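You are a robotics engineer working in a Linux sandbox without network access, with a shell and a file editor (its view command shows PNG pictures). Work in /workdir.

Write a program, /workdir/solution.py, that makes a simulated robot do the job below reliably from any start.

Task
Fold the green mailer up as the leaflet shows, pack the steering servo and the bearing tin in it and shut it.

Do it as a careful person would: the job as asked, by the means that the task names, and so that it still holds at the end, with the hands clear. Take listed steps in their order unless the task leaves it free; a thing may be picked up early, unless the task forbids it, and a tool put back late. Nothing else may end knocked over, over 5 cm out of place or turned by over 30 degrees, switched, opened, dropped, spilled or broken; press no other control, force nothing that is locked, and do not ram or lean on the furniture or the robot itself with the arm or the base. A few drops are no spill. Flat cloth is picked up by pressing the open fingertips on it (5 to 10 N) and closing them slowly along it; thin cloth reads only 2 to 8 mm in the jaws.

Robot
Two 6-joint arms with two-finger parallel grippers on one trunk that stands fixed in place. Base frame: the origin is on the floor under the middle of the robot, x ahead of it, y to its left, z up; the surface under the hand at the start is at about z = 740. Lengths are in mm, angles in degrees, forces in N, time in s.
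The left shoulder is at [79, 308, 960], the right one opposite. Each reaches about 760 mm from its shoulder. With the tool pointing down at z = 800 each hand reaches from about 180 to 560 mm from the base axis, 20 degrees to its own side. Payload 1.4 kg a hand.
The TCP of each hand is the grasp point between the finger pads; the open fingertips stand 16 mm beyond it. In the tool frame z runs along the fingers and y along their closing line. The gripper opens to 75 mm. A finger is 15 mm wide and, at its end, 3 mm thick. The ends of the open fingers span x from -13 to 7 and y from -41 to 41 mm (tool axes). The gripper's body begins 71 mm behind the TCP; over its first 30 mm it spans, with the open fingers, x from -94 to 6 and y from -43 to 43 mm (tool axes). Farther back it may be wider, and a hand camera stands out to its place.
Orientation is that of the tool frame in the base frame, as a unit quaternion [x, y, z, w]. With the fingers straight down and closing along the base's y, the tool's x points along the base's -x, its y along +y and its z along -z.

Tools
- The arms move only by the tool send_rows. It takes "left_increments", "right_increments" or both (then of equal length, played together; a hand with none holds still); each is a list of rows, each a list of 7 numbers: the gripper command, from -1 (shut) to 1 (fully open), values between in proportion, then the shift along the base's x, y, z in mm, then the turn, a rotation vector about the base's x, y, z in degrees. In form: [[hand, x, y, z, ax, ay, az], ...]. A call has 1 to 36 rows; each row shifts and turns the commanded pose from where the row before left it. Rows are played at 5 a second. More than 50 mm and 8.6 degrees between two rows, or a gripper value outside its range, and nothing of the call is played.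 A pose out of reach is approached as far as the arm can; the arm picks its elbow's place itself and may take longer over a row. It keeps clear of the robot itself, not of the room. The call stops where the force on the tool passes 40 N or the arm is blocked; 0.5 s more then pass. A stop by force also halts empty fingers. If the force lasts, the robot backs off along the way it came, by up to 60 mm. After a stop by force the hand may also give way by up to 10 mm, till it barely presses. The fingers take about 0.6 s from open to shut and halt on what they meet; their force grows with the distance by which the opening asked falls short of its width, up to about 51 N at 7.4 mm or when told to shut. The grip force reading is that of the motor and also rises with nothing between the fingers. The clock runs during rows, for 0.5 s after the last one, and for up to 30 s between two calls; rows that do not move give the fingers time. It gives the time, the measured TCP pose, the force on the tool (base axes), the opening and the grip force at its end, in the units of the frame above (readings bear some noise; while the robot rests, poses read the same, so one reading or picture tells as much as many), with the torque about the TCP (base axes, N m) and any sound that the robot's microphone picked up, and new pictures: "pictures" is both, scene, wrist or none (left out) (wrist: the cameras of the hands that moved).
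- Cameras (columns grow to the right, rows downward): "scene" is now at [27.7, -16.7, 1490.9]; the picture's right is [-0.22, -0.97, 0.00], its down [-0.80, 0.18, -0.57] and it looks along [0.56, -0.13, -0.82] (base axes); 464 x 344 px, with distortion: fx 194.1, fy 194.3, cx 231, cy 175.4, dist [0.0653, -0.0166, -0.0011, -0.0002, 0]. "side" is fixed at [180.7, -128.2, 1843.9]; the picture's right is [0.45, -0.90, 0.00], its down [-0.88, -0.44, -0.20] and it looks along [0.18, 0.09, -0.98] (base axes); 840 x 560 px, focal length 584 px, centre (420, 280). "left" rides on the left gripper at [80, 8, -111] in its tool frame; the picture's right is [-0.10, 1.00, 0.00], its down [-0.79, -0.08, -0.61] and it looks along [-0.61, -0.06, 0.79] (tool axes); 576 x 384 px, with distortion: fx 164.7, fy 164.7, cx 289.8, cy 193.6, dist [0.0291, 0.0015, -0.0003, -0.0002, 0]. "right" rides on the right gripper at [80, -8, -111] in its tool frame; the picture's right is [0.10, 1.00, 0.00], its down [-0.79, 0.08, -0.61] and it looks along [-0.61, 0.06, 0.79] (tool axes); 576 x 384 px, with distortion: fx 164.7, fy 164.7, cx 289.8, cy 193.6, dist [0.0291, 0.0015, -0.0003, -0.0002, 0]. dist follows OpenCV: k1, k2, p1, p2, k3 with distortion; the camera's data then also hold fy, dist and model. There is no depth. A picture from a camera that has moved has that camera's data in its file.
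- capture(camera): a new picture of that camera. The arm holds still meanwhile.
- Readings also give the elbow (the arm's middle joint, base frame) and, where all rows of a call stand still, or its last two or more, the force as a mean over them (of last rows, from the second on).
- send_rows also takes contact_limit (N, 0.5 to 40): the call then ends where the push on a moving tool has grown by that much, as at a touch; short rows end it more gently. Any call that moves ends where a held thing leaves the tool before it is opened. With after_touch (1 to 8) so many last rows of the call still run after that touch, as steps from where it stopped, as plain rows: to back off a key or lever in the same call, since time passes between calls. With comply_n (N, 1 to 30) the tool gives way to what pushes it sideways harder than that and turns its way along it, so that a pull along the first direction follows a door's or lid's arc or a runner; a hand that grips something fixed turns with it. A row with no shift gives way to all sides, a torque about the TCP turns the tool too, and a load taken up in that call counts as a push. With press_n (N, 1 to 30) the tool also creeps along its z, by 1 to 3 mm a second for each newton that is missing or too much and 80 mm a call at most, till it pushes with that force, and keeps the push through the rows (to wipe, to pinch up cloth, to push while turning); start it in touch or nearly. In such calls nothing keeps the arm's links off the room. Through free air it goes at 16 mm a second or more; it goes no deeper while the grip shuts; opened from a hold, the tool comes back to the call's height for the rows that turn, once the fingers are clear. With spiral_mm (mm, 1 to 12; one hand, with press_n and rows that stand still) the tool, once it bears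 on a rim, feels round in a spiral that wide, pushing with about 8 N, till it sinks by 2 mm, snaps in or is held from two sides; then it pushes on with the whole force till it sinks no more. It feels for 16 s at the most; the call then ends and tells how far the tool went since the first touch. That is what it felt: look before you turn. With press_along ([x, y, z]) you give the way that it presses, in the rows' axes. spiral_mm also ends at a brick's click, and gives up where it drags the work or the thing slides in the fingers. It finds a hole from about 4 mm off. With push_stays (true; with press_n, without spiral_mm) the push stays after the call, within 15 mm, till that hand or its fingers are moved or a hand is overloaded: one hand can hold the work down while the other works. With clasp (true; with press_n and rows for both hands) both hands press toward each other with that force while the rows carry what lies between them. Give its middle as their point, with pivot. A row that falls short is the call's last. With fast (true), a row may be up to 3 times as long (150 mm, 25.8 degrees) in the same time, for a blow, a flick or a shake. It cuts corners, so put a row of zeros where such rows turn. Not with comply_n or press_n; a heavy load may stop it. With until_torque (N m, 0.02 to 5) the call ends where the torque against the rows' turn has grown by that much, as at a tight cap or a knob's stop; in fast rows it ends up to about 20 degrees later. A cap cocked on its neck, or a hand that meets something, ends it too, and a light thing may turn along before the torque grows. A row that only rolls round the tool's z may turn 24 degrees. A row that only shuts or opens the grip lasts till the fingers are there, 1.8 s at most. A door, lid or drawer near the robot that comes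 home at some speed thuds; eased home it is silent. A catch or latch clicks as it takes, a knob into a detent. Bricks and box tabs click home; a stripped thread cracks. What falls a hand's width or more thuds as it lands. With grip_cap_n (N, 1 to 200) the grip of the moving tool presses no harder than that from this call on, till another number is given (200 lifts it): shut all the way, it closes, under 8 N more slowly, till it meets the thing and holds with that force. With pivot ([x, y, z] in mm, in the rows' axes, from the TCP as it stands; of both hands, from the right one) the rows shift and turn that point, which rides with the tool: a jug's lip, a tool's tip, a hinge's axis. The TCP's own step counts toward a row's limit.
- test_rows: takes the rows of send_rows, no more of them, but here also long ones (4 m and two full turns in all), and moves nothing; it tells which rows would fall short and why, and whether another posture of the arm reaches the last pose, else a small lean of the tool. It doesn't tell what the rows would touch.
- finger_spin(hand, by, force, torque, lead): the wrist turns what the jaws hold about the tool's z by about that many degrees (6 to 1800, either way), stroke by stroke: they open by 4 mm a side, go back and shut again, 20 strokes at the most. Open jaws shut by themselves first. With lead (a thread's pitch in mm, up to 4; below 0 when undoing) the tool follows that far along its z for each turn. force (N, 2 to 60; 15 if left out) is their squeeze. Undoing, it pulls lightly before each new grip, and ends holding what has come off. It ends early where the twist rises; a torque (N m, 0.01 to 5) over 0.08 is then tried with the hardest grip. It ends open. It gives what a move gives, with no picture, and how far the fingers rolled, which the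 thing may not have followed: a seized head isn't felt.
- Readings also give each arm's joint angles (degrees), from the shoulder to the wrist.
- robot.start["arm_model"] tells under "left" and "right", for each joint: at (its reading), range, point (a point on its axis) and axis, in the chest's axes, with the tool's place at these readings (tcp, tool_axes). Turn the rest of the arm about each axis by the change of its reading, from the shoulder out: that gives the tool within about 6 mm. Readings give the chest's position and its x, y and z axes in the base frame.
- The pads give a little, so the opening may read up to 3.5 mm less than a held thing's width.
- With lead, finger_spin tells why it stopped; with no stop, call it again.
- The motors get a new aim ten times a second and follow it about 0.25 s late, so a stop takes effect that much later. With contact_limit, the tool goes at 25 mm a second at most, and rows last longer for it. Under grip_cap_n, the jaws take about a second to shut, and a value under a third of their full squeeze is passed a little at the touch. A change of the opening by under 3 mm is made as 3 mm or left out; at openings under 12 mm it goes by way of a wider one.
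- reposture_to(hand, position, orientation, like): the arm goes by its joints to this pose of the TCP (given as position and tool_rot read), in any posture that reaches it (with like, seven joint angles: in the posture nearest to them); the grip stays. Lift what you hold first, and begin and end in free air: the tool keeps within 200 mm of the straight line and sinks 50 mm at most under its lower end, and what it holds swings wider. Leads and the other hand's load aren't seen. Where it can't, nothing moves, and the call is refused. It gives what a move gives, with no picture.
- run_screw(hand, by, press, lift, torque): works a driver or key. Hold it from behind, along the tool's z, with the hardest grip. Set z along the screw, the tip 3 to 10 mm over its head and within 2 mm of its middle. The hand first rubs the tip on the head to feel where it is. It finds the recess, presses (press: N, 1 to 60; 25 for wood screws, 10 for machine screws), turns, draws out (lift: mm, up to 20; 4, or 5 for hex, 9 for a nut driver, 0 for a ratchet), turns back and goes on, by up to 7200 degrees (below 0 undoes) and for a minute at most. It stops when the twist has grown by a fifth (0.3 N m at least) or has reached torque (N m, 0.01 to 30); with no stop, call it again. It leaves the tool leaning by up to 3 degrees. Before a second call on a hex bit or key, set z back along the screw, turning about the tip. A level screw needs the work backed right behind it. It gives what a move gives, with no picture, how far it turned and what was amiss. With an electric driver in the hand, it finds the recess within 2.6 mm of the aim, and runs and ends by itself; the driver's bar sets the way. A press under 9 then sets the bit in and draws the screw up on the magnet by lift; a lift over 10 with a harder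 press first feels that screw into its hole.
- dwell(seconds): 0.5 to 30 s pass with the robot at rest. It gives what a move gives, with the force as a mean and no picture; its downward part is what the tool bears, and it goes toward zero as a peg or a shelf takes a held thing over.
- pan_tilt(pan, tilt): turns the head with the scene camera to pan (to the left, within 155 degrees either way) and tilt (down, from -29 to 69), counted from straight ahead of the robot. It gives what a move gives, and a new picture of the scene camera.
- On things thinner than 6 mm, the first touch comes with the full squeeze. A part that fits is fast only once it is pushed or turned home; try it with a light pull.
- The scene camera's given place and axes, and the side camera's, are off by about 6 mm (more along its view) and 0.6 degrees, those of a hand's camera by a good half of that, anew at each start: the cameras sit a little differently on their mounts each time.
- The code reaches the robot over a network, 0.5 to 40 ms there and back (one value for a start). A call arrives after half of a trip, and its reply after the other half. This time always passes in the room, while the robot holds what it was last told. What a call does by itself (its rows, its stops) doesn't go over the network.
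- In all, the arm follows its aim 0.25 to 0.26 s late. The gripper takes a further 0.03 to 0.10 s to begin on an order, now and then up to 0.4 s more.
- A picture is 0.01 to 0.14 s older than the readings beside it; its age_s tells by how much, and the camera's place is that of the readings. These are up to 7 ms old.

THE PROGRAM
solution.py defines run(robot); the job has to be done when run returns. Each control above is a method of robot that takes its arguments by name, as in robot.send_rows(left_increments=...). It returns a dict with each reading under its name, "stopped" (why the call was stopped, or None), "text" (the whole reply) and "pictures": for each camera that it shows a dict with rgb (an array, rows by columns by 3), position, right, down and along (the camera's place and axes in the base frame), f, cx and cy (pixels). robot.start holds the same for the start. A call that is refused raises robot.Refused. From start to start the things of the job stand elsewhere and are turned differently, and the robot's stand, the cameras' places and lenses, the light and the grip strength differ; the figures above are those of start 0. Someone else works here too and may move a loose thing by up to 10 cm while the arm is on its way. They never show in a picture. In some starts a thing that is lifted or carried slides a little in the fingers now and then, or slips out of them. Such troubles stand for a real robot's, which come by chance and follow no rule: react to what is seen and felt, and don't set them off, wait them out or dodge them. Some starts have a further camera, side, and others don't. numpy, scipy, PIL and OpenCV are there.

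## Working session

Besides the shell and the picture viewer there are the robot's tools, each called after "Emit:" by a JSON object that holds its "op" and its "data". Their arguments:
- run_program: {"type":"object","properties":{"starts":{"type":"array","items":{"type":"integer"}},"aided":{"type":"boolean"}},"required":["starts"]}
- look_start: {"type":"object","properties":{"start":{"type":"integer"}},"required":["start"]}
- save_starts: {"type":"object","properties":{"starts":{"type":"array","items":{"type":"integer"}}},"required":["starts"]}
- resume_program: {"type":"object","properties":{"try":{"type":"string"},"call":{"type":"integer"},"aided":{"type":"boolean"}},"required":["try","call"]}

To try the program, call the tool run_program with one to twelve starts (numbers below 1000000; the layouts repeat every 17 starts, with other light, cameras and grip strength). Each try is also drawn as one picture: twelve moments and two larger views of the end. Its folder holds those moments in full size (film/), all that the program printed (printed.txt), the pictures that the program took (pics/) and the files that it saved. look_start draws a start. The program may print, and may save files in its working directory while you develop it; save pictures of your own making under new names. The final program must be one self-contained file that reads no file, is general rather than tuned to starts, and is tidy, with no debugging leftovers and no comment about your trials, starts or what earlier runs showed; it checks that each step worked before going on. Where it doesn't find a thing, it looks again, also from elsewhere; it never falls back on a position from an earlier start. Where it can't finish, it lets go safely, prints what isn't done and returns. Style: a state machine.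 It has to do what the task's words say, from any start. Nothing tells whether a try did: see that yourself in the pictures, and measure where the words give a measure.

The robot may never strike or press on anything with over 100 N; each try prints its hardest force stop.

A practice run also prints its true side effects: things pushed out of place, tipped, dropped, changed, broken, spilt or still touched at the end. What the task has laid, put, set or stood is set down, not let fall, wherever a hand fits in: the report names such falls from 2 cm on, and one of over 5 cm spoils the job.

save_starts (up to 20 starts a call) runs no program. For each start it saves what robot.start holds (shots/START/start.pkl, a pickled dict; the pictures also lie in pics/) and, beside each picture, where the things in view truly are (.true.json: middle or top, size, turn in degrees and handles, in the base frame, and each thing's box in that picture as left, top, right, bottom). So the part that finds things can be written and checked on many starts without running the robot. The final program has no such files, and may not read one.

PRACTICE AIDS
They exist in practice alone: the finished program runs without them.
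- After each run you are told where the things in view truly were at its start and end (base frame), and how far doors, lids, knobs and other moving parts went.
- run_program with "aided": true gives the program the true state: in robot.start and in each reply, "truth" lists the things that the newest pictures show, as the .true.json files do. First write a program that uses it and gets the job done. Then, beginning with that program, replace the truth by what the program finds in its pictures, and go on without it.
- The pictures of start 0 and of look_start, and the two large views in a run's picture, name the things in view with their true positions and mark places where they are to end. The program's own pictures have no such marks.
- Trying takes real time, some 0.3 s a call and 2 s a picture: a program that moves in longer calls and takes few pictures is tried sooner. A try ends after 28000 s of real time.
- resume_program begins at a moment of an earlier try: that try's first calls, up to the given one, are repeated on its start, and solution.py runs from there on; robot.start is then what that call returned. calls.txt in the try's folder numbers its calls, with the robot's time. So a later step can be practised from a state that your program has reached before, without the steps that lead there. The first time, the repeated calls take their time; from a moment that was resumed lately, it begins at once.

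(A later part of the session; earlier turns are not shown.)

```bash
cd /workdir; cat src/a_base.py src/b_card.py src/c_arm.py
```

```text
from typing import NamedTuple

import cv2
import numpy as np
from numpy.linalg import norm
from scipy.optimize import least_squares
from scipy.spatial.transform import Rotation

HANDS = ("left", "right")
EX, EY, EZ = np.eye(3)
FIELD = ((0, 900), (-750, 750))  # the part of the room that is searched, in x and y


def vec(*values):
    return np.array(values, float)


def unit(v):
    return np.asarray(v, float) / norm(v)


def skew(v):
    return np.array([[0, -v[2], v[1]], [v[2], 0, -v[0]], [-v[1], v[0], 0]])


def turn(axis, degrees):
    k, a = skew(unit(axis)), np.radians(degrees)
    return np.eye(3) + np.sin(a) * k + (1 - np.cos(a)) * k @ k


def from_rotvec(degrees):
    return Rotation.from_rotvec(np.radians(degrees)).as_matrix()


def to_rotvec(matrix):
    return np.degrees(Rotation.from_matrix(matrix).as_rotvec())


def wrap(degrees):
    return (degrees + 180) % 360 - 180


def frame(z, x):
    """Tool axes with the fingers along z and the camera's side toward x."""
    z = unit(z)
    x = unit(np.asarray(x, float) - z * np.dot(x, z))
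    return np.column_stack([x, np.cross(z, x), z])


# ------------------------------------------------------------------ the mailer
# Its own frame: x along the base to the right, y toward the lid, z up from the table.

CARD = 3.0


def mirrored(half):
    return half + [(-x, y) for x, y in reversed(half)]


def build_panels():
    """name: (parent, point on the crease, crease axis, outline in the flat blank)"""
    corner = [(52.5 + 22 * np.cos(a), 248.5 + 22 * np.sin(a)) for a in np.radians([0, 22, 45, 68, 90])]
    notch = [(10.5, -113), (9.1, -107.8), (5.2, -103.9)]
    panels = {
        "base": (None, (0, 0), EX, mirrored([(90.7, -54), (90.7, 54)])),
        "front": ("base", (0, -54), -EX, mirrored([(0.1, -102.5)] + notch[::-1] + [(87.4, -113), (87.4, -54)])),
        "back": ("base", (0, 54), EX, mirrored([(87.4, 54), (87.4, 113)])),
        "lid": ("back", (0, 113), EX, mirrored([(79.2, 113), (79.2, 217.5)])),
        "tuck": ("lid", (0, 217.5), EX, mirrored([(74.5, 217.5)] + corner)),
    }
    ear = [(87.4, 57), (133, 57), (137, 61), (137, 96), (112, 110), (87.4, 111)]
    wing = [(79.2, 116), (90, 118), (102, 125.5), (115, 139), (129, 160), (129, 193), (79.2, 210.5)]
    for s, side in ((1, "R"), (-1, "L")):
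        parts = {
            "outer": ("base", 90.7, [(90.7, -54.5), (149.9, -54.5), (149.9, 54.5), (90.7, 54.5)]),
            "top": ("outer" + side, 149.9, [(149.9, -51), (156.6, -51), (156.6, 51), (149.9, 51)]),
            "inner": ("top" + side, 156.6, [(156.6, -51), (214, -48), (214, 48), (156.6, 51)]),
            "front_ear": ("front", 87.4, [(x, -y) for x, y in reversed(ear)]),
            "back_ear": ("back", 87.4, ear),
            "wing": ("lid", 79.2, wing),
        }
        for name, (parent, x, outline) in parts.items():
            panels[name + side] = (parent, (s * x, 0), -s * EY, [(s * a, b) for a, b in outline[::s]])
    return panels


PANELS = build_panels()
NAMES = list(PANELS)
CREASES = NAMES[1:]


def lineage(name):
    return [] if name == "base" else lineage(PANELS[name][0]) + [name]


def sample_outline(outline, pitch):
    """Points along an outline and the direction of the edge at each."""
    points, tangents = [], []
    for a, b in zip(outline, outline[1:] + outline[:1]):
        a, b = vec(*a, 0), vec(*b, 0)
        n = max(1, round(norm(b - a) / pitch))
        points += [a + (b - a) * (i + 0.5) / n for i in range(n)]
        tangents += [unit(b - a)] * n
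    return np.array(points), np.array(tangents)


def fine_outline(outline):
    points = []
    for a, b in zip(outline, outline[1:] + outline[:1]):
        n = int(np.hypot(b[0] - a[0], b[1] - a[1]) // 25) + 1
        points += list(np.linspace(vec(*a, 0), vec(*b, 0), n, endpoint=False))
    return np.array(points)


EDGES = {name: sample_outline(panel[3], 4.0) for name, panel in PANELS.items()}
OUTLINES = {name: fine_outline(panel[3]) for name, panel in PANELS.items()}


class Mailer:
    """Where the mailer lies and how far each crease is folded."""

    def __init__(self, origin, yaw, angles=None):
        self.origin, self.yaw = np.array(origin, float), float(yaw)
        self.angles = dict(angles or dict.fromkeys(CREASES, 0.0))

    def copy(self, **angles):
        return Mailer(self.origin, self.yaw, {**self.angles, **angles})

    @property
    def axes(self):
        return turn(EZ, self.yaw)

    def to_world(self, point):
        return np.asarray(point, float) @ self.axes.T + self.origin

    def to_own(self, point):
        return (np.asarray(point, float) - self.origin) @ self.axes

    def placements(self):
        """For each panel the rotation and shift that take the flat blank to the world."""
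        placed = {"base": (self.axes, self.origin)}
        for name in CREASES:
            parent, point, axis, _ = PANELS[name]
            rot, shift = placed[parent]
            fold, pivot = turn(axis, self.angles[name]), vec(*point, CARD / 2)
            placed[name] = (rot @ fold, shift + rot @ (pivot - fold @ pivot))
        return placed


# ------------------------------------------------------------------ the arms

JOINTS = [0, 1, 3, 4, 5, 6]
SOFTNESS = np.degrees(1 / vec(80, 80, 80, 15, 15, 10))  # degrees that a motor gives for each N m
FLEX = vec(0.04, 0.04, 0.04, 0.6, 0.5, 0.6)  # and the joint beyond the motor
DEADBAND = vec(0.37, 1.05, 0.86, 0.95, 0.92, 0.72)  # degrees that a joint trails by friction
BACKLASH = vec(0.2, 0.08, 0.04, 0.07, 0.07, 0.09)
TIP = vec(-1, 0, 16)  # midway between the fingertips, in the tool frame

# How an arm truly stands: joint offsets, sag of joints 2, 4 and 5, shift and tilt of the
# shoulder, shift and turn of the hand's camera. What is expected, and how far it may be off.
ERRORS_EXPECTED = vec(*[0] * 6, 0.07, 0.35, -0.45, 0, 0, 0, 0, -0.2, *[0] * 6)
ERRORS_SPREAD = vec(1, 1, 1, 4, 3, 4, 0.03, 0.2, 0.2, 20, 4, 4, 0.15, 0.2, 3, 3, 3, 0.3, 0.3, 0.3)


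def turns(axis, degrees):
    k, a = skew(axis), np.radians(degrees)[:, None, None]
    return np.eye(3) + np.sin(a) * k + (1 - np.cos(a)) * (k @ k)


class Arm:
    """Kinematics of one arm. Joint angles come as rows; poses are those of TIP."""

    def __init__(self, hand, start):
        model, chest = start["arm_model"][hand], vec(*start["chest position"])
        self.hand = hand
        self.at = vec(*model["at"])[JOINTS]
        self.limits = np.array(model["range"])[JOINTS]
        self.points = np.array(model["point"])[JOINTS] + chest
        self.axes = [unit(a) for a in np.array(model["axis"])[JOINTS]]
        self.tool = Rotation.from_matrix(np.transpose(model["tool_axes"])).as_matrix()
        self.tip = model["tcp"] + chest + self.tool @ TIP
        tip, axes = self.read_pose(start)
        camera = View(start["pictures"][hand])
        self.mount = axes.T @ (camera.position - tip), axes.T @ camera.axes
        self.errors = ERRORS_EXPECTED.copy()

    def read_pose(self, reply):
        axes = Rotation.from_quat(reply[self.hand + "_tool_rot"]).as_matrix()
        return reply[self.hand + "_position"] + axes @ TIP, axes

    def chain(self, q):
        """Tip, tool axes, and each joint's place and axis for an arm without errors."""
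        rot, shift = np.tile(np.eye(3), (len(q), 1, 1)), np.zeros((len(q), 3))
        places, axes = [], []
        for point, axis, angle in zip(self.points, self.axes, (q - self.at).T):
            places.append(rot @ point + shift)
            axes.append(rot @ axis)
            rot = rot @ turns(axis, angle)
            shift = places[-1] - rot @ point
        return rot @ self.tip + shift, rot @ self.tool, np.stack(places, 1), np.stack(axes, 1)

    def unchain(self, tips, tools):
        """Joint angles for poses of an arm without errors, and the room left to the joints' ends."""
        q = np.tile(vec(0, 35, 85, 55, 90, 0), (len(tips), 1))
        out = tips - 150 * tools[:, :, 2] - self.points[0]
        q[:, 0] = np.degrees(np.arctan2(out[:, 1], out[:, 0])) * self.axes[0][2]
        for _ in range(60):
            tip, tool, places, axes = self.chain(q)
            miss = np.hstack([tips - tip, 200 * np.radians(to_rotvec(tools @ tool.transpose(0, 2, 1)))])
            if abs(miss).max() < 0.01:
                break
            jac = np.concatenate([np.cross(axes, tip[:, None] - places), 200 * axes], 2)
            normal = jac @ jac.transpose(0, 2, 1) + 25 * np.eye(6)
            step = np.degrees(np.linalg.solve(normal, jac @ miss[..., None]))[..., 0]
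            q += step / np.maximum(1, abs(step).max(1, keepdims=True) / 20)
        q[:, 5] = wrap(q[:, 5])
        room = np.minimum(q - self.limits[:, 0], self.limits[:, 1] - q).min(1)
        return q, np.where(abs(miss).max(1) < 0.5, room, -99)

    def sag(self, q):
        tip, tool, places, axes = self.chain(q)
        middles = np.concatenate([(places[:, 1:5] + places[:, 2:]) / 2, (tip + tool @ vec(-40, 0, -106))[:, None]], 1)
        weights = vec(1.5, 1, 0.45, 0.4, 0.7)[:, None] * -9.81e-3 * EZ
        bent = np.zeros_like(q)
        for j, give in zip((1, 3, 4), self.errors[6:9]):
            moment = np.cross(middles[:, j - 1:] - places[:, j, None], weights[j - 1:]).sum(1)
            bent[:, j] = give * (moment * axes[:, j]).sum(1)
        return bent

    def shoulder(self):
        tilt = from_rotvec([*self.errors[12:14], 0])
        return tilt, self.errors[9:12] + self.points[0] - tilt @ self.points[0]

    def pose(self, q):
        """Where the hand truly is at these motor angles."""
        tip, tool, _, _ = self.chain(q + self.errors[:6] + self.sag(q))
        tilt, shift = self.shoulder()
        return tip @ tilt.T + shift, tilt @ tool

    def camera(self, q):
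        tip, tool = self.pose(q)
        return tip + tool @ (self.mount[0] + self.errors[14:17]), tool @ from_rotvec(self.errors[17:]) @ self.mount[1]

    def solve(self, tips, tools):
        """Motor angles that truly put the hand at these poses, and the room left to the joints' ends."""
        tilt, shift = self.shoulder()
        q, room = self.unchain((np.array(tips) - shift) @ tilt, tilt.T @ np.array(tools))
        q = q - self.errors[:6] - self.sag(q)
        return q, np.where(room > -99, np.minimum(q - self.limits[:, 0], self.limits[:, 1] - q).min(1), room)

    def torques(self, q, forces):
        """What each joint has to exert, in N m, for the tip to push with these forces."""
        tip, _, places, axes = self.chain(q)
        return (np.cross(axes, tip[:, None] - places) @ forces[..., None])[..., 0] / 1000
```

```bash
cd /workdir; cat src/e_rig.py src/g_job.py
```

```text
# ------------------------------------------------------------------ moving

class Trouble(Exception):
    """A step went wrong; the hands have to get clear and the scene be looked at anew."""


class Way(NamedTuple):
    """A waypoint of TIP. What is left out stays as it was; push is the force that the tip is to exert."""
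    tip: object = None
    tool: object = None
    opening: object = None
    push: object = None
    rows: object = None


class Hand(Arm):
    """An arm with what it was last told. Commands lead the aim by the joints' friction and by the push."""

    def __init__(self, hand, start):
        super().__init__(hand, start)
        self.side = 1 if hand == "left" else -1
        self.usual_lead = np.zeros(6)
        self.opening = start[hand + "_gripper_width"]
        self.restart(start)

    def restart(self, reply):
        self.sent = self.read_pose(reply)
        self.heading, self.lead, self.push = np.zeros(6), np.zeros(6), np.zeros(3)
        self.read(reply)
        self.aim = self.motors.copy()

    def read(self, reply):
        tip, tool = self.read_pose(reply)
        self.motors = self.unchain(tip[None], tool[None])[0][0]
        self.width, self.force = reply[self.hand + "_gripper_width"], vec(*reply[self.hand + "_wrist_force"])

    @property
    def angles(self):
        return self.motors - BACKLASH * self.heading - FLEX * self.torques(self.motors[None], self.push[None])[0]

    def now(self):
        return [part[0] for part in self.pose(self.angles[None])]

    def aimed(self):
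        return [part[0] for part in self.pose(self.aim[None])]

    def reaches(self, ways, room=2):
        return self.solve([w.tip for w in ways], [w.tool for w in ways])[1].min() > room

    def trace(self, ways, pace, swing):
        """Joint angles, opening and push for each row of a way through these waypoints."""
        (tip, tool), opening, push, steps = self.aimed(), self.opening, self.push, []
        for way in ways:
            shift = np.zeros(3) if way.tip is None else way.tip - tip
            twist = np.zeros(3) if way.tool is None else to_rotvec(way.tool @ tool.T)
            widen = 0 if way.opening is None else way.opening - opening
            press = np.zeros(3) if way.push is None else way.push - push
            rows = way.rows or int(max(norm(shift) / pace, norm(twist) / swing, abs(widen) / 25, norm(press) / 5)) + 1
            for share in np.arange(1, rows + 1) / rows:
                steps.append((tip + share * shift, from_rotvec(share * twist) @ tool, opening + share * widen, push + share * press))
            tip, tool, opening, push = steps[-1]
        tips, tools, openings, pushes = map(np.array, zip(*steps))
        q, room = self.solve(tips, tools)
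        if room.min() < 0:
            raise Trouble(f"the {self.hand} hand can't reach {tips[room.argmin()].round()}")
        return q, openings, pushes

    def command(self, q, openings, pushes):
        """Rows for send_rows that take the joints along q."""
        leads = []
        for target in q:
            travel = target - self.aim
            self.heading = np.clip(self.heading + travel / 0.2, -1, 1)
            self.lead = self.usual_lead + (self.lead - self.usual_lead) * np.exp(-abs(travel) / 3)
            self.aim = target
            leads.append(self.lead + (DEADBAND + BACKLASH) * self.heading)
        commanded = np.clip(q + leads + (SOFTNESS + FLEX) * self.torques(q, pushes), self.limits[:, 0] + 0.7, self.limits[:, 1] - 0.7)
        rows = []
        for tip, tool, opening in zip(*self.chain(commanded)[:2], openings):
            shift = tip - self.sent[0] - (tool - self.sent[1]) @ TIP
            rows.append([opening / 37.5 - 1, *shift, *to_rotvec(tool @ self.sent[1].T)])
            self.sent = tip, tool
        self.opening, self.push = openings[-1], pushes[-1]
        return np.array(rows)

    def mend(self):
        """Changes the leads so that each joint makes up what it lacks of its aim."""
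        lack = self.aim - self.angles
        lacking = abs(lack) > 0.07
        onward = lacking & (np.sign(lack) * self.heading > 0.9)
        self.usual_lead += 0.15 * lack * (abs(self.heading) > 0.9)
        self.lead += lack * np.where(onward, 1, 0.4 * lacking)
        self.heading = np.where(lacking, np.sign(lack), self.heading)


class Rig:
    """Both hands and the cameras."""

    def __init__(self, robot):
        self.robot = robot
        self.hands = {name: Hand(name, robot.start) for name in HANDS}

    def take(self, reply):
        for hand in self.hands.values():
            hand.read(reply)
        short = [value for key, value in reply.items() if "out of reach" in key]
        if reply["stopped"] or short:
            for hand in self.hands.values():
                hand.restart(reply)
            raise Trouble(reply["stopped"] or short[0])

    def move(self, paths, pace=30, swing=7, **options):
        """Takes each hand of paths through its waypoints, at so many millimetres and degrees a row."""
        traces = {hand: hand.trace(ways, pace, swing) for hand, ways in paths.items()}
        count = max(len(q) for q, _, _ in traces.values())
        rows = np.array([hand.command(*[np.concatenate([part, part[[-1] * (count - len(part))]]) for part in trace])
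                         for hand, trace in traces.items()])
        splits = np.maximum(norm(rows[..., 1:4], axis=2) / 49, norm(rows[..., 4:], axis=2) / 8.4).max(0).astype(int) + 1
        rows[..., 1:] /= splits[:, None]
        rows = np.repeat(rows, splits, 1)
        for first in range(0, rows.shape[1], 36):
            parts = {hand.hand + "_increments": part[first:first + 36].tolist() for hand, part in zip(traces, rows)}
            self.take(self.robot.send_rows(**parts, **options))

    def settle(self, hands, within=1.5):
        """Brings hands that are in free air right onto their aims."""
        self.move({hand: [Way(rows=1)] for hand in hands})
        for _ in range(4):
            off = [hand for hand in hands if norm(hand.now()[0] - hand.aimed()[0]) > within]
            if not off:
                return
            for hand in off:
                hand.mend()
            self.move({hand: [Way(rows=2)] for hand in off})

    def wait(self, seconds):
        self.take(self.robot.dwell(seconds=seconds))

    def look(self, hand):
        view = View(self.robot.capture(camera=hand.hand)["pictures"][hand.hand])
        view.position, view.axes = [part[0] for part in hand.camera(hand.angles[None])]
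        return view

    def survey(self):
        return View(self.robot.capture(camera="scene")["pictures"]["scene"])


def calibrate(hands, sightings, mailer):
    """Fits the arms' errors and the blank's place to sightings: hand, joint angles, view and covariance.

    Each sighting's camera was fitted to the blank as it lies in mailer. Gives the blank and the typical miss."""
    size = len(ERRORS_EXPECTED)
    slack = np.diag(vec(0.5, 0.5, 0.5, 0.1, 0.1, 0.1) ** 2)
    groups = []
    for hand in hands:
        own = [s for s in sightings if s[0] is hand]
        if own:
            groups.append((hand, np.array([s[1] for s in own]), mailer.to_own([s[2].position for s in own]),
                           mailer.axes.T @ np.array([s[2].axes for s in own]),
                           np.array([np.linalg.inv(np.linalg.cholesky(s[3] + slack)) for s in own])))

    def moved(x):
        return Mailer(mailer.origin + x[-4:-1] * vec(10, 10, 1), mailer.yaw + 1.5 * x[-1])

    def misses(x):
        blank, parts = moved(x), []
        for i, (hand, q, positions, axes, whiten) in enumerate(groups):
            hand.errors = ERRORS_EXPECTED + ERRORS_SPREAD * x[i * size:(i + 1) * size]
            position, rot = hand.camera(q)
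            miss = np.hstack([blank.to_world(positions) - position, to_rotvec(blank.axes @ axes @ rot.transpose(0, 2, 1))])
            parts.append((whiten @ miss[..., None]).ravel())
        return np.concatenate(parts + [x])

    x = least_squares(misses, np.zeros(len(groups) * size + 4), method="lm", xtol=1e-4).x
    return moved(x), np.sqrt(np.mean(misses(x)[:-len(x)] ** 2))


# ------------------------------------------------------------------ the job

TABLE = 740.0

# Where a hand looks at the blank from: ahead of, outward of and above its middle; the fingers'
# slope ahead and inward; the camera's bearing from the robot's side outward.
LOOKOUTS = [(-40, 60, 150, 0, 0, 30), (-20, -30, 80, 0.1, 0.3, 70), (-60, 120, 80, 0.1, 0.8, 90),
            (0, 130, 90, 0, 0.9, 0), (-70, 100, 100, 0.1, -0.3, -20), (-70, 0, 80, 0.8, 0.1, 30),
            (10, 40, 120, 0.3, -0.2, 110), (20, 120, 150, 0.6, 0.5, 120), (-30, 70, 70, 0.2, 0.2, 50)]


def posture(side, ahead, inward, bearing):
    """Tool axes for the left (side 1) or right (side -1) hand."""
    return frame([ahead, -side * inward, -1], turn(EZ, -side * bearing) @ -EX)


class Job:
    def __init__(self, robot):
        self.rig = Rig(robot)
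        self.left, self.right = self.rig.hands.values()
        self.mailer = None

    def park(self, *hands):
        paths = {}
        for hand in hands:
            tip, _ = hand.aimed()
            home = vec(240, 420 * hand.side, TABLE + 210)
            paths[hand] = [Way(vec(*tip[:2], max(tip[2], TABLE + 130))), Way(home, posture(hand.side, 0, 0, 0))]
        self.rig.move(paths, pace=45)

    def learn_arms(self):
        rig = self.rig
        self.park(self.left, self.right)
        scene = rig.survey()
        blank, score = find_blank(scene, TABLE)
        self.mailer, sightings = blank, []
        for hand in (self.left, self.right):
            count = 0
            for ahead, out, up, *lean in LOOKOUTS:
                spot = vec(np.clip(blank.origin[0], 330, 450) + ahead, blank.origin[1] + hand.side * out, TABLE + up)
                way = Way(spot, posture(hand.side, *lean), 75)
                if not hand.reaches([way], 10):
                    continue
                rig.move({hand: [way, Way(rows=2)]}, pace=45)
                view = rig.look(hand)
                view.position = blank.to_world(self.mailer.to_own(view.position))
                view.axes = blank.axes @ self.mailer.axes.T @ view.axes
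                covariance = place_camera(blank, view, (28, 20, 14, 10, 6, 4, 3, 3))
                if covariance is not None:
                    sightings.append((hand, hand.angles, view, covariance))
                    count += 1
                    if count == 2:
                        self.mailer, _ = calibrate((self.left, self.right), sightings, blank)
            self.park(hand)
        self.mailer, miss = calibrate((self.left, self.right), sightings, blank)
        print(len(sightings), miss, self.mailer.origin, self.mailer.yaw, self.left.errors, self.right.errors)
```

```bash
cd /workdir; cat src/d_sight.py; cat dev/harness.py dev/lib1.py dev/mk.py dev/load.py dev/geo.py dev/plan.py dev/sheet.py dev/x11.py
```

```text
# ------------------------------------------------------------------ seeing

class View:
    """A picture with its camera."""

    def __init__(self, picture):
        self.position = np.array(picture["position"], float)
        self.axes = Rotation.from_matrix(np.transpose([picture[k] for k in ("right", "down", "along")])).as_matrix()
        self.focal = vec(picture["f"], picture.get("fy", picture["f"]))
        self.centre = vec(picture["cx"], picture["cy"])
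        self.dist = np.array(picture.get("dist", np.zeros(5)), float)
        self.rgb = picture["rgb"].astype(np.float32)
        self.size = vec(*self.rgb.shape[1::-1])
        soft = cv2.GaussianBlur(self.rgb, (0, 0), 0.8)
        total = soft.sum(-1) + 25
        self.green = (soft[..., 1] - soft[..., 0]) / total
        self.warm = (soft[..., 0] - soft[..., 2]) / total
        self.red = self.rgb[..., 0].copy()

    def project(self, points):
        own = (points - self.position) @ self.axes
        flat = own[..., :2] / np.maximum(own[..., 2:], 5)
        r2 = np.minimum((flat * flat).sum(-1, keepdims=True), 6)
        k1, k2, p1, p2, _ = self.dist
        bent = flat * (1 + k1 * r2 + k2 * r2 * r2 + 2 * (flat @ vec(p2, p1))[..., None]) + r2 * vec(p2, p1)
        return np.clip(bent * self.focal + self.centre, -4000, 4000)

    def shows(self, points, margin=3):
        pixels = self.project(points)
        own = (points - self.position) @ self.axes
        inside = ((pixels > margin) & (pixels < self.size - 1 - margin)).all(-1)
        return inside & (own[..., 2] > 20) & (np.hypot(own[..., 0], own[..., 1]) < 2.2 * own[..., 2])

    def gradient(self, points, normals):
        """Pixels that each point's image moves along its normal for a millimetre along x, y and z."""
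        here = self.project(points)
        return np.stack([((self.project(points + 0.1 * e) - here) * normals).sum(1) * 10 for e in np.eye(3)], 1)


def sample(image, pixels):
    return cv2.remap(image, pixels.astype(np.float32), None, cv2.INTER_LINEAR, borderValue=0)


def cover(mailer, view):
    """The pixels that the mailer covers, at twice the picture's size."""
    mask = np.zeros((int(view.size[1] * 2), int(view.size[0] * 2)), np.uint8)
    for name, (rot, shift) in mailer.placements().items():
        faces = [view.project((OUTLINES[name] + z * EZ) @ rot.T + shift) for z in (0, CARD)]
        a, b = [np.round((face * 2 + 0.5) * 8).astype(np.int32) for face in faces]
        for polygon in [a, b, *np.stack([a, np.roll(a, 1, 0), np.roll(b, 1, 0), b], 1)]:
            cv2.fillPoly(mask, [polygon], 255, shift=3)
    return mask


def silhouette(mailer, view):
    """Points on the mailer's outline in the picture: panel, place, pixel and outward normal."""
    mask, found = cover(mailer, view), []
    for index, (name, (rot, shift)) in enumerate(mailer.placements().items()):
        points, tangents = EDGES[name]
        low, tangents = points @ rot.T + shift, tangents @ rot.T
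        high = low + CARD * rot[:, 2]
        at_low, at_high = view.project(low), view.project(high)
        normals = (view.project(low + 0.5 * tangents) - at_low)[:, ::-1] * [1, -1]
        normals /= norm(normals, axis=1, keepdims=True) + 1e-9
        outward = view.project(low + 0.5 * np.cross(tangents, rot[:, 2])) - at_low
        normals *= np.sign((outward * normals).sum(1, keepdims=True))
        upper = ((at_high - at_low) * normals).sum(1, keepdims=True) > 0
        places, pixels = np.where(upper, high, low), np.where(upper, at_high, at_low)
        beyond = pixels[:, None] + normals[:, None] * vec(1.2, 2.5, 4)[:, None]
        keep = view.shows(places) & (sample(mask, beyond * 2 + 0.5) < 60).all(1)
        found.append((np.full(keep.sum(), index), places[keep], pixels[keep], normals[keep]))
    return [np.concatenate(part) for part in zip(*found)]


def find_outline(view, pixels, normals, reach):
    """How far along each normal green card gives way to the table, and whether it does."""
    steps = np.arange(-reach - 3, reach + 3.01, 0.5)
    line = pixels[:, None] + normals[:, None] * steps[:, None]
    green, warm, red = [sample(image, line) for image in (view.green, view.warm, view.red)]
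    card, table = green > 0.025, (green < 0) & (warm > 0.05)
    c = np.arange(6, len(steps) - 6)
    rise = red[:, c + 1] - red[:, c - 1]
    edge = (card[:, c - 6] | card[:, c - 4]) & table[:, c + 4] & table[:, c + 6]
    edge &= (rise >= np.roll(rise, 1, 1)) & (rise >= np.roll(rise, -1, 1))
    edge &= (rise > 0.2 * (red[:, c + 5] - red[:, c - 5])) & (red[:, c + 5] > 1.25 * red[:, c - 5])
    nearest = c[np.where(edge, abs(steps[c]), 1e3).argmin(1)]
    window = red[np.arange(len(pixels))[:, None], nearest[:, None] + np.arange(-5, 6)]
    dark, light = window[:, :2].mean(1, keepdims=True), window[:, -2:].mean(1, keepdims=True)
    share = np.clip((window[:, 2:-2] - dark) / np.maximum(light - dark, 1), 0, 1)
    return steps[nearest] + 1.75 - 0.5 * share.sum(1), edge.any(1)


def robust_step(jacobian, misses, scale, spread, drift):
    """A Gauss-Newton step that discounts outliers. The unknowns are already drift from their expected values."""
    prior, step = np.diag(1 / spread**2), np.zeros(len(spread))
    for widen in (3, 1, 1, 1, 1):
        weights = 0.25 / (scale**2 + ((misses - jacobian @ step) / widen) ** 2)
        information = jacobian.T @ (jacobian * weights[:, None]) + prior
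        step = np.linalg.solve(information, jacobian.T @ (weights * misses) - prior @ drift)
    return step, information


def place_camera(mailer, view, reaches):
    """Moves the view's camera till the mailer's outline fits. Gives the fit's covariance, or None."""
    position, axes, drift = view.position, view.axes, np.zeros(7)
    for reach in reaches:
        _, places, pixels, normals = silhouette(mailer, view)
        if len(places) < 60:
            return None
        misses, seen = find_outline(view, pixels, normals, reach)
        places, misses = places[seen], misses[seen] - drift[6]
        gradient = view.gradient(places, normals[seen])
        jacobian = np.hstack([-gradient, -np.radians(np.cross(places - view.position, gradient)), np.ones((len(places), 1))])
        step, information = robust_step(jacobian, misses, max(0.5, reach / 6), vec(15, 15, 15, 4, 4, 4, 0.3), drift)
        drift += step
        view.position, view.axes = position + drift[:3], from_rotvec(drift[3:6]) @ axes
    if (abs(misses - jacobian @ step) < 0.7).sum() < max(100, 0.7 * len(misses)):
        return None
    return np.linalg.inv(information)[:6, :6]


def levers(mailer, panels, places, creases):
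    """How each place moves with the mailer's x, y and yaw and with each of these creases."""
    placed = mailer.placements()
    moves = [np.broadcast_to(EX, places.shape), np.broadcast_to(EY, places.shape), np.radians(np.cross(EZ, places - mailer.origin))]
    for name in creases:
        rot, shift = placed[name]
        _, point, axis, _ = PANELS[name]
        carried = np.array([name in lineage(other) for other in NAMES])[panels]
        moves.append(np.radians(np.cross(rot @ axis, places - rot @ vec(*point, CARD / 2) - shift)) * carried[:, None])
    return np.stack(moves, 2)


def track(mailer, views, creases=(), reaches=(20, 14, 10, 6, 4, 3, 3)):
    """Fits the mailer's place and the angles of these creases to the views."""
    own = 3 + len(creases)
    spread = np.concatenate([vec(15, 15, 6), np.full(len(creases), 15.0)] + [vec(0.7, 0.7, 0.7, 0.15, 0.15, 0.15, 0.3)] * len(views))
    drift, fitted = np.zeros(len(spread)), mailer
    for reach in reaches:
        blocks, all_misses = [], []
        for i, view in enumerate(views):
            panels, places, pixels, normals = silhouette(fitted, view)
            if not len(places):
                continue
            misses, seen = find_outline(view, pixels, normals, reach)
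            panels, places, gradient = panels[seen], places[seen], view.gradient(places[seen], normals[seen])
            block, camera = np.zeros((len(places), len(spread))), slice(own + 7 * i, own + 7 * i + 7)
            block[:, :own] = (gradient[:, None] @ levers(fitted, panels, places, creases))[:, 0]
            block[:, camera] = np.hstack([-gradient, -np.radians(np.cross(places - view.position, gradient)), np.ones((len(places), 1))])
            blocks.append(block)
            all_misses.append(misses[seen] - block[:, camera] @ drift[camera])
        step, information = robust_step(np.vstack(blocks), np.concatenate(all_misses), max(0.5, reach / 6), spread, drift)
        drift += step
        fitted = Mailer(mailer.origin + vec(*drift[:2], 0), mailer.yaw + drift[2], mailer.angles)
        for name, change in zip(creases, drift[3:]):
            fitted.angles[name] += change
    return fitted


def top_view(view, image, height, pitch):
    """The image laid out on the level plane at that height: rows along x, columns along y."""
    grid = np.stack(np.meshgrid(np.arange(*FIELD[0], pitch), np.arange(*FIELD[1], pitch), [height], indexing="ij"), -1)[:, :, 0]
    pixels = np.where(view.shows(grid, 0)[..., None], view.project(grid), -9)
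    return sample(image, pixels)


def find_blank(view, table):
    """The flat blank's rough place, and the share of it that shows green."""
    pitch, half = 5, 62
    evidence = (view.green > 0.025).astype(np.float32) - ((view.green < 0) & (view.warm > 0.05))
    plan = np.pad(top_view(view, evidence, table + CARD, pitch), half)
    best = (-np.inf,)
    for yaw in range(-180, 180, 3):
        shape = np.zeros((2 * half + 1,) * 2, np.uint8)
        for outline in OUTLINES.values():
            cells = (outline @ turn(EZ, yaw).T)[:, 1::-1] / pitch + half
            cv2.fillPoly(shape, [np.round(cells * 8).astype(np.int32)], 1, shift=3)
        pattern = (2.0 * shape - cv2.dilate(shape, np.ones((7, 7)))).astype(np.float32)
        _, score, _, (column, row) = cv2.minMaxLoc(cv2.matchTemplate(plan, pattern, cv2.TM_CCORR))
        best = max(best, (score / abs(pattern).sum(), yaw, row, column))
    score, yaw, row, column = best
    return Mailer([FIELD[0][0] + row * pitch, FIELD[1][0] + column * pitch, table], yaw), score


# ---- dev harness
import pickle,base64,zlib,traceback,time as _time
np.set_printoptions(precision=1,suppress=True,linewidth=170)
def fmt(v): return '('+','.join('%.0f'%x for x in v)+')'
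def short(n): return ''.join({'right':'R','left':'L','wall':'','lid':'lid','flap':''}.get(w,w) for w in n[13:].split())
class Tap:
    def __init__(s,robot):
        s.r=robot; s.start=robot.start; s.Refused=robot.Refused; s.n=0; s.log=[]; s.truth={}; s.tag=''; s.eat(robot.start,'start')
    def eat(s,r,name):
        for x in r.get('truth') or []: s.truth[x['name']]=x
        for p in r.get('pictures',{}).values(): pass
        s.log.append(dict(n=s.n,tag=s.tag,name=name,r=r))
    def __getattr__(s,name):
        if name.startswith('__'): raise AttributeError(name)
        def f(**k):
            r=getattr(s.r,name)(**k); s.n+=1; s.eat(r,name); return r
        return f
    def ang(s):
        m=s.truth.get('green mailer')
        return ' '.join('%s=%.0f'%(short(n),t['now']) for n,t in s.truth.items() if 'now' in t and abs(t['now'])>.7)+(' M%s %.0f t%.0f'%(fmt(m['centre']),m['yaw'],m['tilt']) if m else '')
    def true_mailer(s):
        m=s.truth['green mailer']; o=Mailer([*m['centre'][:2],740],m['yaw'])
        for n,t in s.truth.items():
            if 'now' in t:
                w=n[13:].replace('wall top','top').replace(' wall','').replace('lid wing','wing').replace(' flap','').split()
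                k='_'.join(w[1:])+w[0][0].upper() if w[0] in('left','right') else w[0]
                o.angles[k]=t['now']
        return o
def checkpoint(job,name):
    tap=job.rig.robot; job.rig.robot=None
    pickle.dump(pickle.dumps((tap.n,tap.truth,job)),open('ck_%03d_%s.pkl'%(tap.n,name),'wb')); job.rig.robot=tap
class _U(pickle.Unpickler):
    def find_class(s,mod,name): return globals()[name] if name in('Job','Rig','Hand','Mailer','View','Way','Thing') else super().find_class(mod,name)
def show(job,tag='',cams=(),hands=None):
    tap=job.rig.robot; tap.tag=tag; m=job.mailer; out=''
    for c in cams: tap.capture(camera=c)
    for h in hands or job.rig.hands.values():
        tip=h.now()[0]
        if m.to_own(tip)[2]<190 and norm(m.to_own(tip)[:2])<300: out+=' %s%s e%s F%s w%.0f'%(h.hand[0].upper(),fmt(m.to_own(tip)),fmt((tip-h.aimed()[0])@m.axes),fmt(h.force@m.axes),h.width)
    print(tap.n,tag,out,'|',tap.ang() if cams else '')
def run(robot):
    import io,sys,types
    tap=Tap(robot)
    try:
        mod=types.ModuleType('sol'); sys.modules['sol']=mod
        for c in (Job,Rig,Hand,Mailer,View,Way)+((Thing,) if 'Thing' in globals() else ()): c.__module__='sol'; setattr(mod,c.__name__,c)
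        if RES:
            tap.n,tap.truth,job=_U(io.BytesIO(zlib.decompress(base64.b64decode(RES)))).load(); job.rig.robot=tap; tap.log[0]['n']=tap.n
        else: job=Job(tap)
        experiment(job)
    except Exception: traceback.print_exc(file=sys.stdout)
    finally: pickle.dump(tap.log,open('log.pkl','wb'))
def lean(self, hand, ahead, inward, bearing):
    return turn(EZ, self.mailer.yaw + 90) @ posture(hand.side, np.tan(np.radians(ahead)), np.tan(np.radians(inward)), bearing)
def press_down(self, spots, force, opening=0):
    rig = self.rig
    rig.move({h: [Way(p + 70 * EZ, tool, opening)] for h, (p, tool) in spots.items()}, pace=45)
    rig.move({h: [Way(p + 8 * EZ, rows=4), Way(rows=1)] for h, (p, tool) in spots.items()})
    rig.settle(list(spots), 2.5)
    rig.move({h: [Way(p, rows=2), Way(push=-force * EZ), Way(rows=1)] for h, (p, tool) in spots.items()})
def lift_off(self, *hands, height=80):
    self.rig.move({h: [Way(push=np.zeros(3), rows=4), Way(h.aimed()[0] + 10 * EZ, rows=2), Way(h.aimed()[0] + height * EZ)] for h in hands})
def drag(self, spots, goal, force=9):
    m = self.mailer
    press_down(self, spots, force)
    rows = int(max(norm(goal.origin - m.origin) / 10, abs(goal.yaw - m.yaw) / 4)) + 2
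    poses = [Mailer(m.origin + s * (goal.origin - m.origin), m.yaw + s * (goal.yaw - m.yaw)) for s in np.linspace(0, 1, rows)]
    paths = {}
    for h, (p, tool) in spots.items():
        line = [pose.to_world(m.to_own(p)) for pose in poses]
        paths[h] = [Way(b, push=force * (0.55 * unit(b - a) - EZ), rows=1) for a, b in zip(line, line[1:])]
        paths[h].insert(0, Way(push=paths[h][0].push, rows=2))
    self.rig.move(paths)
    show(self,'dragged',['left'])
    lift_off(self, *spots)
    self.mailer = Mailer(goal.origin, goal.yaw, m.angles)
def refit(self, hands, creases=(), tag=''):
    views=[self.rig.look(h) for h in hands]
    old=self.mailer; self.mailer=m=track(old,views,creases); t=self.rig.robot.true_mailer()
    print('  fit',tag,'moved',fmt(m.origin-old.origin),'%.1f'%(m.yaw-old.yaw),'err',fmt(m.origin-t.origin),'%.1f'%(m.yaw-t.yaw),' '.join('%s %.0f>%.1f(%.1f)'%(c,old.angles[c],m.angles[c],t.angles[c]) for c in creases))
def on(self, panel, x, y, z=0, **angles):
    rot, shift = self.mailer.copy(**angles).placements()[panel]
    return rot @ vec(x, y, z) + shift
def cheat(job):
    tap=job.rig.robot; tap.capture(camera='scene'); t=tap.true_mailer(); job.mailer=Mailer(t.origin+vec(-7,4,.4),t.yaw,t.angles)
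def finger(tool,d,opening):
    "shift from the trailing finger's pad to TIP"
    return tool[:,1]*np.sign(tool[:,1]@d)*opening/2
"""mk.py exp.py [run checkpoint-call]: builds solution.py from src + harness + experiment"""
import sys,glob,pickle,base64,zlib
pre='RES=None\n'
if len(sys.argv)>2:
    f=glob.glob('/workdir/runs/%s*/ck_%03d_*'%(sys.argv[2].zfill(3),int(sys.argv[3])))[0]; print(f)
    pre='RES=%r\n'%base64.b64encode(zlib.compress(pickle.load(open(f,'rb'))))
src=''.join(open(f).read() for f in sorted(glob.glob('/workdir/src/*.py')) if 'z_run' not in f)
open('/workdir/solution.py','w').write(src+pre+open('/workdir/dev/harness.py').read()+open('/workdir/dev/lib1.py').read()+open('/workdir/dev/'+sys.argv[1]).read())
import glob,pickle,sys,time
for f in sorted(glob.glob('/workdir/src/*.py')): exec(compile(open(f).read(),f,'exec'))
np.set_printoptions(precision=1,suppress=True,linewidth=170)
def shot(n): return pickle.load(open(f'/workdir/shots/{n}/start.pkl','rb'))
def things(n):
    import json; o={}
    for f in glob.glob(f'/workdir/shots/{n}/pics/*.true.json'):
        for t in json.load(open(f))['things']: o[t['name']]=t
    return o
# dev-only geometry: hand shape, clearances
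from scipy.spatial import cKDTree
def finger_pts(sgn,opening):
    o=[]
    for h in np.r_[0:24:4,24:66:7]:
        th=np.interp(h,[0,20,40,62],[3,7,13,22]); x0=np.interp(h,[0,45,62],[-6,-49,-87]); x1=np.interp(h,[0,20],[6,9])
        for x in np.linspace(x0,x1,max(3,int((x1-x0)/8))):
            for y in(0,th): o.append((x,sgn*(opening/2+y),-h))
    return np.array(o)
def boxpts(lo,hi,p=14):
    g=np.stack(np.meshgrid(*[np.linspace(a,b,max(2,int((b-a)/p)+1)) for a,b in zip(lo,hi)]),-1).reshape(-1,3)
    return g[((g==lo)|(g==hi)).any(1)]
BODY=np.vstack([boxpts((-93,-45,-100),(7,45,-70)),[(-43+29*np.cos(a),29*np.sin(a),-h) for a in np.arange(0,6.28,.52) for h in range(100,170,16)],boxpts((66,-22,-158),(108,22,-114)),boxpts((-10,-10,-150),(66,10,-135))])
def hand_pts(tip,tool,opening):
    P=np.vstack([finger_pts(1,opening),finger_pts(-1,opening),BODY]); return P@tool.T+tip,-P[:,2]
def arm_spheres(A,tip,tool):
    q,room=A.unchain(tip[None],tool[None]); P=A.chain(q)[2][0]
    C=[P[5],P[4],P[3],(P[3]+P[4])/2]+[P[2]+(P[3]-P[2])*t for t in np.arange(0,1,.15)]
    return np.array(C),np.array([32,36,40,36]+[45]*7),q[0],room[0]
def cloud(A,tip,tool,opening):
    C,r,q,room=arm_spheres(A,tip,tool); P,_=hand_pts(tip,tool,opening)
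    return np.vstack([P,C]),np.r_[np.zeros(len(P)),r],room
def pair_gap(a,b):
    n=11; d=cKDTree(a[0][:-n]).query(b[0][:-n])[0].min()
    d=min(d,(norm(a[0][-n:,None]-b[0],axis=2)-a[1][-n:,None]-b[1]).min(),(norm(b[0][-n:,None]-a[0],axis=2)-b[1][-n:,None]-a[1]).min()); return d
def body_gap(a,X=170,Z0=870,Z1=895):
    P,r=a[:2]; u=P[:,0]-X; v=np.maximum(P[:,2]-Z1,Z0-P[:,2])
    return (np.hypot(np.maximum(u,0),np.maximum(v,0))+np.minimum(np.maximum(u,v),0)-r).min()
def poly_dist(P,outline):
    o=np.array(outline,float); a=o; b=np.roll(o,-1,0); d=b-a; p=P[:,None,:2]
    t=np.clip(((p-a)*d).sum(2)/(d*d).sum(1),0,1); e=norm(p-a-t[...,None]*d,axis=2).min(1)
    ins=(((a[:,1]>p[...,1])!=(b[:,1]>p[...,1]))&(p[...,0]<a[:,0]+(p[...,1]-a[:,1])*d[:,0]/(d[:,1]+1e-12))).sum(1)%2==1
    return np.hypot(np.where(ins,0,e),np.maximum(abs(P[:,2]-1.5)-1.5,0))
def card_gaps(m,P,r=0):
    return {n:(poly_dist((P-t)@R,PANELS[n][3])-r).min() for n,(R,t) in m.placements().items()}
exec(open('/workdir/dev/load.py').read()); exec(open('/workdir/dev/geo.py').read())
S0=shot(15); ARMS={1:Arm('left',S0),-1:Arm('right',S0)}
def lean(m,side,ahead,inward,bearing):
    return turn(EZ,m.yaw+90)@posture(side,np.tan(np.radians(ahead)),np.tan(np.radians(inward)),bearing)
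def rate(m,side,tip,tool,opening,touch=(),other=None,hmin=14):
    A=ARMS[side]; c=cloud(A,tip,tool,opening); P,h=hand_pts(tip,tool,opening); h=np.r_[h,np.full(11,300)]
    o={'room':c[2],'body':body_gap(c),'table':((c[0][:,2]-c[1]-740)[h>25]).min()}
    if other is not None: o['other']=pair_gap(c,other)
    for n,(R,t) in m.placements().items():
        if all(abs(m.angles[k])<1 for k in lineage(n)): continue
        d=poly_dist((c[0]-t)@R,PANELS[n][3])-c[1]
        o[n]=d[h>hmin].min() if n in touch else d.min()
    return o
def brief(o,k=5): return ' '.join('%s %.0f'%(n,v) for n,v in o.items() if n in('room','other') or v<(40 if n=='body' else 22))
"""sheet.py run cam idx,idx.. [x0 y0 x1 y1 scale cols gamma]"""
import sys,glob,pickle,cv2,numpy as np
d=glob.glob('/workdir/runs/%03d_*'%int(sys.argv[1]))[0]
L=pickle.load(open(d+'/log.pkl','rb'))
a=sys.argv[4:]
L={l.get('n',i):l for i,l in enumerate(L)}
ims=[]
for it in sys.argv[3].split(','):
  rng=range(int(it.split('-')[0]),int(it.split('-')[-1])+1)
  for i in rng:
    for cam in sys.argv[2].split(','):
        p=L[i]['r'].get('pictures',{}).get(cam) if i in L else None
        if p is None: continue
        im=p['rgb'][...,::-1]
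        if a: x0,y0,x1,y1=map(int,a[:4]); im=im[y0:y1,x0:x1]
        s=float(a[4]) if len(a)>4 else 1
        g=float(a[6]) if len(a)>6 else .7
        im=cv2.resize((255*(im/255.)**g).astype('uint8'),None,fx=s,fy=s,interpolation=cv2.INTER_CUBIC if s>=1 else cv2.INTER_AREA)
        cv2.putText(im,f"{i} {cam[0]} {L[i]['tag']}",(4,16),0,.55,(0,0,255),2); ims.append(im)
n=int(a[5]) if len(a)>5 else 3
H=max(i.shape[0] for i in ims); W=max(i.shape[1] for i in ims)
ims=[np.pad(i,((0,H-i.shape[0]),(0,W-i.shape[1]),(0,0))) for i in ims]
ims+=[0*ims[0]]*(-len(ims)%n)
cv2.imwrite('/workdir/tmp/a.png',np.vstack([np.hstack(ims[i:i+n]) for i in range(0,len(ims),n)]))
def experiment(job):
    rig=job.rig; L,R=job.left,job.right; tap=rig.robot
    e=vec(65,-113,0); H=10
    for crease,hy,top in(('back',80,60),('front',35,85)):
        m=job.mailer; ahead=m.axes[:,1]
        press_down(job,{L:(m.to_world([35,hy,3]),lean(job,L,-35,25,70))},20); show(job,'hold',['left'])
        if crease=='front': cheat(job); m=job.mailer
        def pose(a,out=0):
            if crease=='front': rot,shift=m.copy(front=a).placements()['front']
            else: rot=m.axes@turn(-EX,a); shift=m.to_world([0,54,1.5])-rot@vec(0,54,1.5)
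            tool=lean(job,R,np.interp(a,[0,40],[8,12]),0,90)
            return rot@(e-out*EY)+shift+finger(tool,ahead,75),tool,rot[:,1],rot[:,2]
        def rep(t):
            tap.capture(camera='right'); tip,tool=R.now()
            print('   ',t,'e',fmt((tip-R.aimed()[0])@m.axes),'F',fmt(R.force@m.axes),tap.ang())
        p,tool,d,_=pose(0,8); k=57/(59 if crease=='front' else 130)
        rig.move({R:[Way(p+40*EZ,tool,75)]}); rig.move({R:[Way(p+8*EZ,rows=4),Way(rows=1)]}); rig.settle([R]); rep('above')
        rig.move({R:[Way(p,rows=2),Way(push=vec(0,0,-3)),Way(p+8*d,push=vec(0,0,-3)+d,rows=4),Way(push=4*d-2*EZ,rows=2),Way(rows=1)],L:[Way(rows=7),Way(push=-20*EZ-.4*H*d,rows=3)]}); rep('edge')
        ws=[Way(push=H*d-2*EZ,rows=2),Way(rows=1)]
        up=np.r_[1.5,3:36:3,np.linspace(36,top,6)] if crease=='back' else np.r_[2,4:40:4,np.linspace(40,top,9)]
        for a in up:
            p,tool,d,t=pose(a); ws.append(Way(p,tool,push=H*d+k*t*np.interp(a,[0,17,25,35],[0,5,5,2]),rows=1))
        if crease=='back':
            for a in np.linspace(top,15,7): p,tool,d,t=pose(a); ws.append(Way(p,tool,push=.7*H*d,rows=1))
        else: ws.append(Way(rows=3))
        ws+=[Way(push=0*d,rows=3),Way(p-15*d,rows=2)]
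        rig.move({R:ws}); rep('off')
        rig.move({R:[Way(p-15*d+40*EZ)],L:[Way(push=-20*EZ,rows=3)]})
        lift_off(job,L,height=40); tap.capture(camera='scene'); print(tap.ang())
    cheat(job); refit(job,[L,R],['front','back'])
    checkpoint(job,'cracked')
```

View /workdir/start0/pics/000_scene.png

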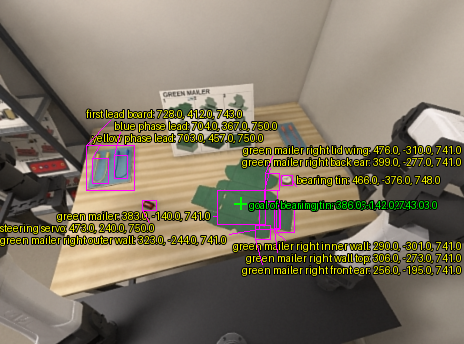

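```bash
cd /workdir; ls runs/025_start15 runs/025_start15/*/ | head -60; cat runs/025_start15/printed.txt | tail -40
```

```text
runs/025_start15:
calls.txt
ck_104_cracked.pkl
film
film.png
log.pkl
pics
printed.txt
solution.py

runs/025_start15/film/:
00_87s.png
01_93s.png
02_102s.png
03_109s.png
04_116s.png
05_120s.png
06_125s.png
07_133s.png
08_141s.png
09_143s.png
10_143s.png
11_143s.png

runs/025_start15/pics/:
087_left.json
087_left.png
094_right.json
094_right.png
097_right.json
097_right.png
100_right.json
100_right.png
103_scene.json
103_scene.png
108_left.json
108_left.png
109_scene.json
109_scene.png
115_right.json
115_right.png
118_right.json
118_right.png
120_right.json
120_right.png
124_scene.json
124_scene.png
125_scene.json
125_scene.png
126_left.json
126_left.png
127_right.json
127_right.png
69 hold  L(35,78,5) e(0,-2,2) F(1,1,21) w0 |  M(344,-8,742) -49 t0
    above e (-0,1,-0) F (-2,-0,-3)  M(344,-8,742) -49 t0
    edge e (-0,-1,-0) F (0,-6,2)  M(344,-8,742) -49 t0
    off e (-2,3,-1) F (0,3,-1) back=11 Router=2 M(344,-8,752) -49 t11
Louter=2 back=11 Router=1 M(344,-8,752) -49 t11
87 hold  L(36,31,5) e(1,-4,2) F(-0,2,21) w0 R(64,-85,93) e(-1,0,-0) F(0,1,-2) w75 | Louter=1 back=12 M(343,-8,741) -49 t0
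    above e (-0,-1,-0) F (0,-3,1) Louter=1 back=12 M(343,-8,741) -49 t0
    edge e (-0,1,0) F (-0,-5,2) Louter=1 back=12 front=1 M(343,-8,741) -49 t0
    off e (-1,4,1) F (-0,-0,-2) back=13 front=2 M(343,-8,741) -49 t0
back=13 front=2 M(343,-8,741) -49 t0
  fit  moved (0,-1,0) 0.2 err (-7,3,0) 0.2 front 2>1.0(1.5) back 13>12.5(12.8)
```

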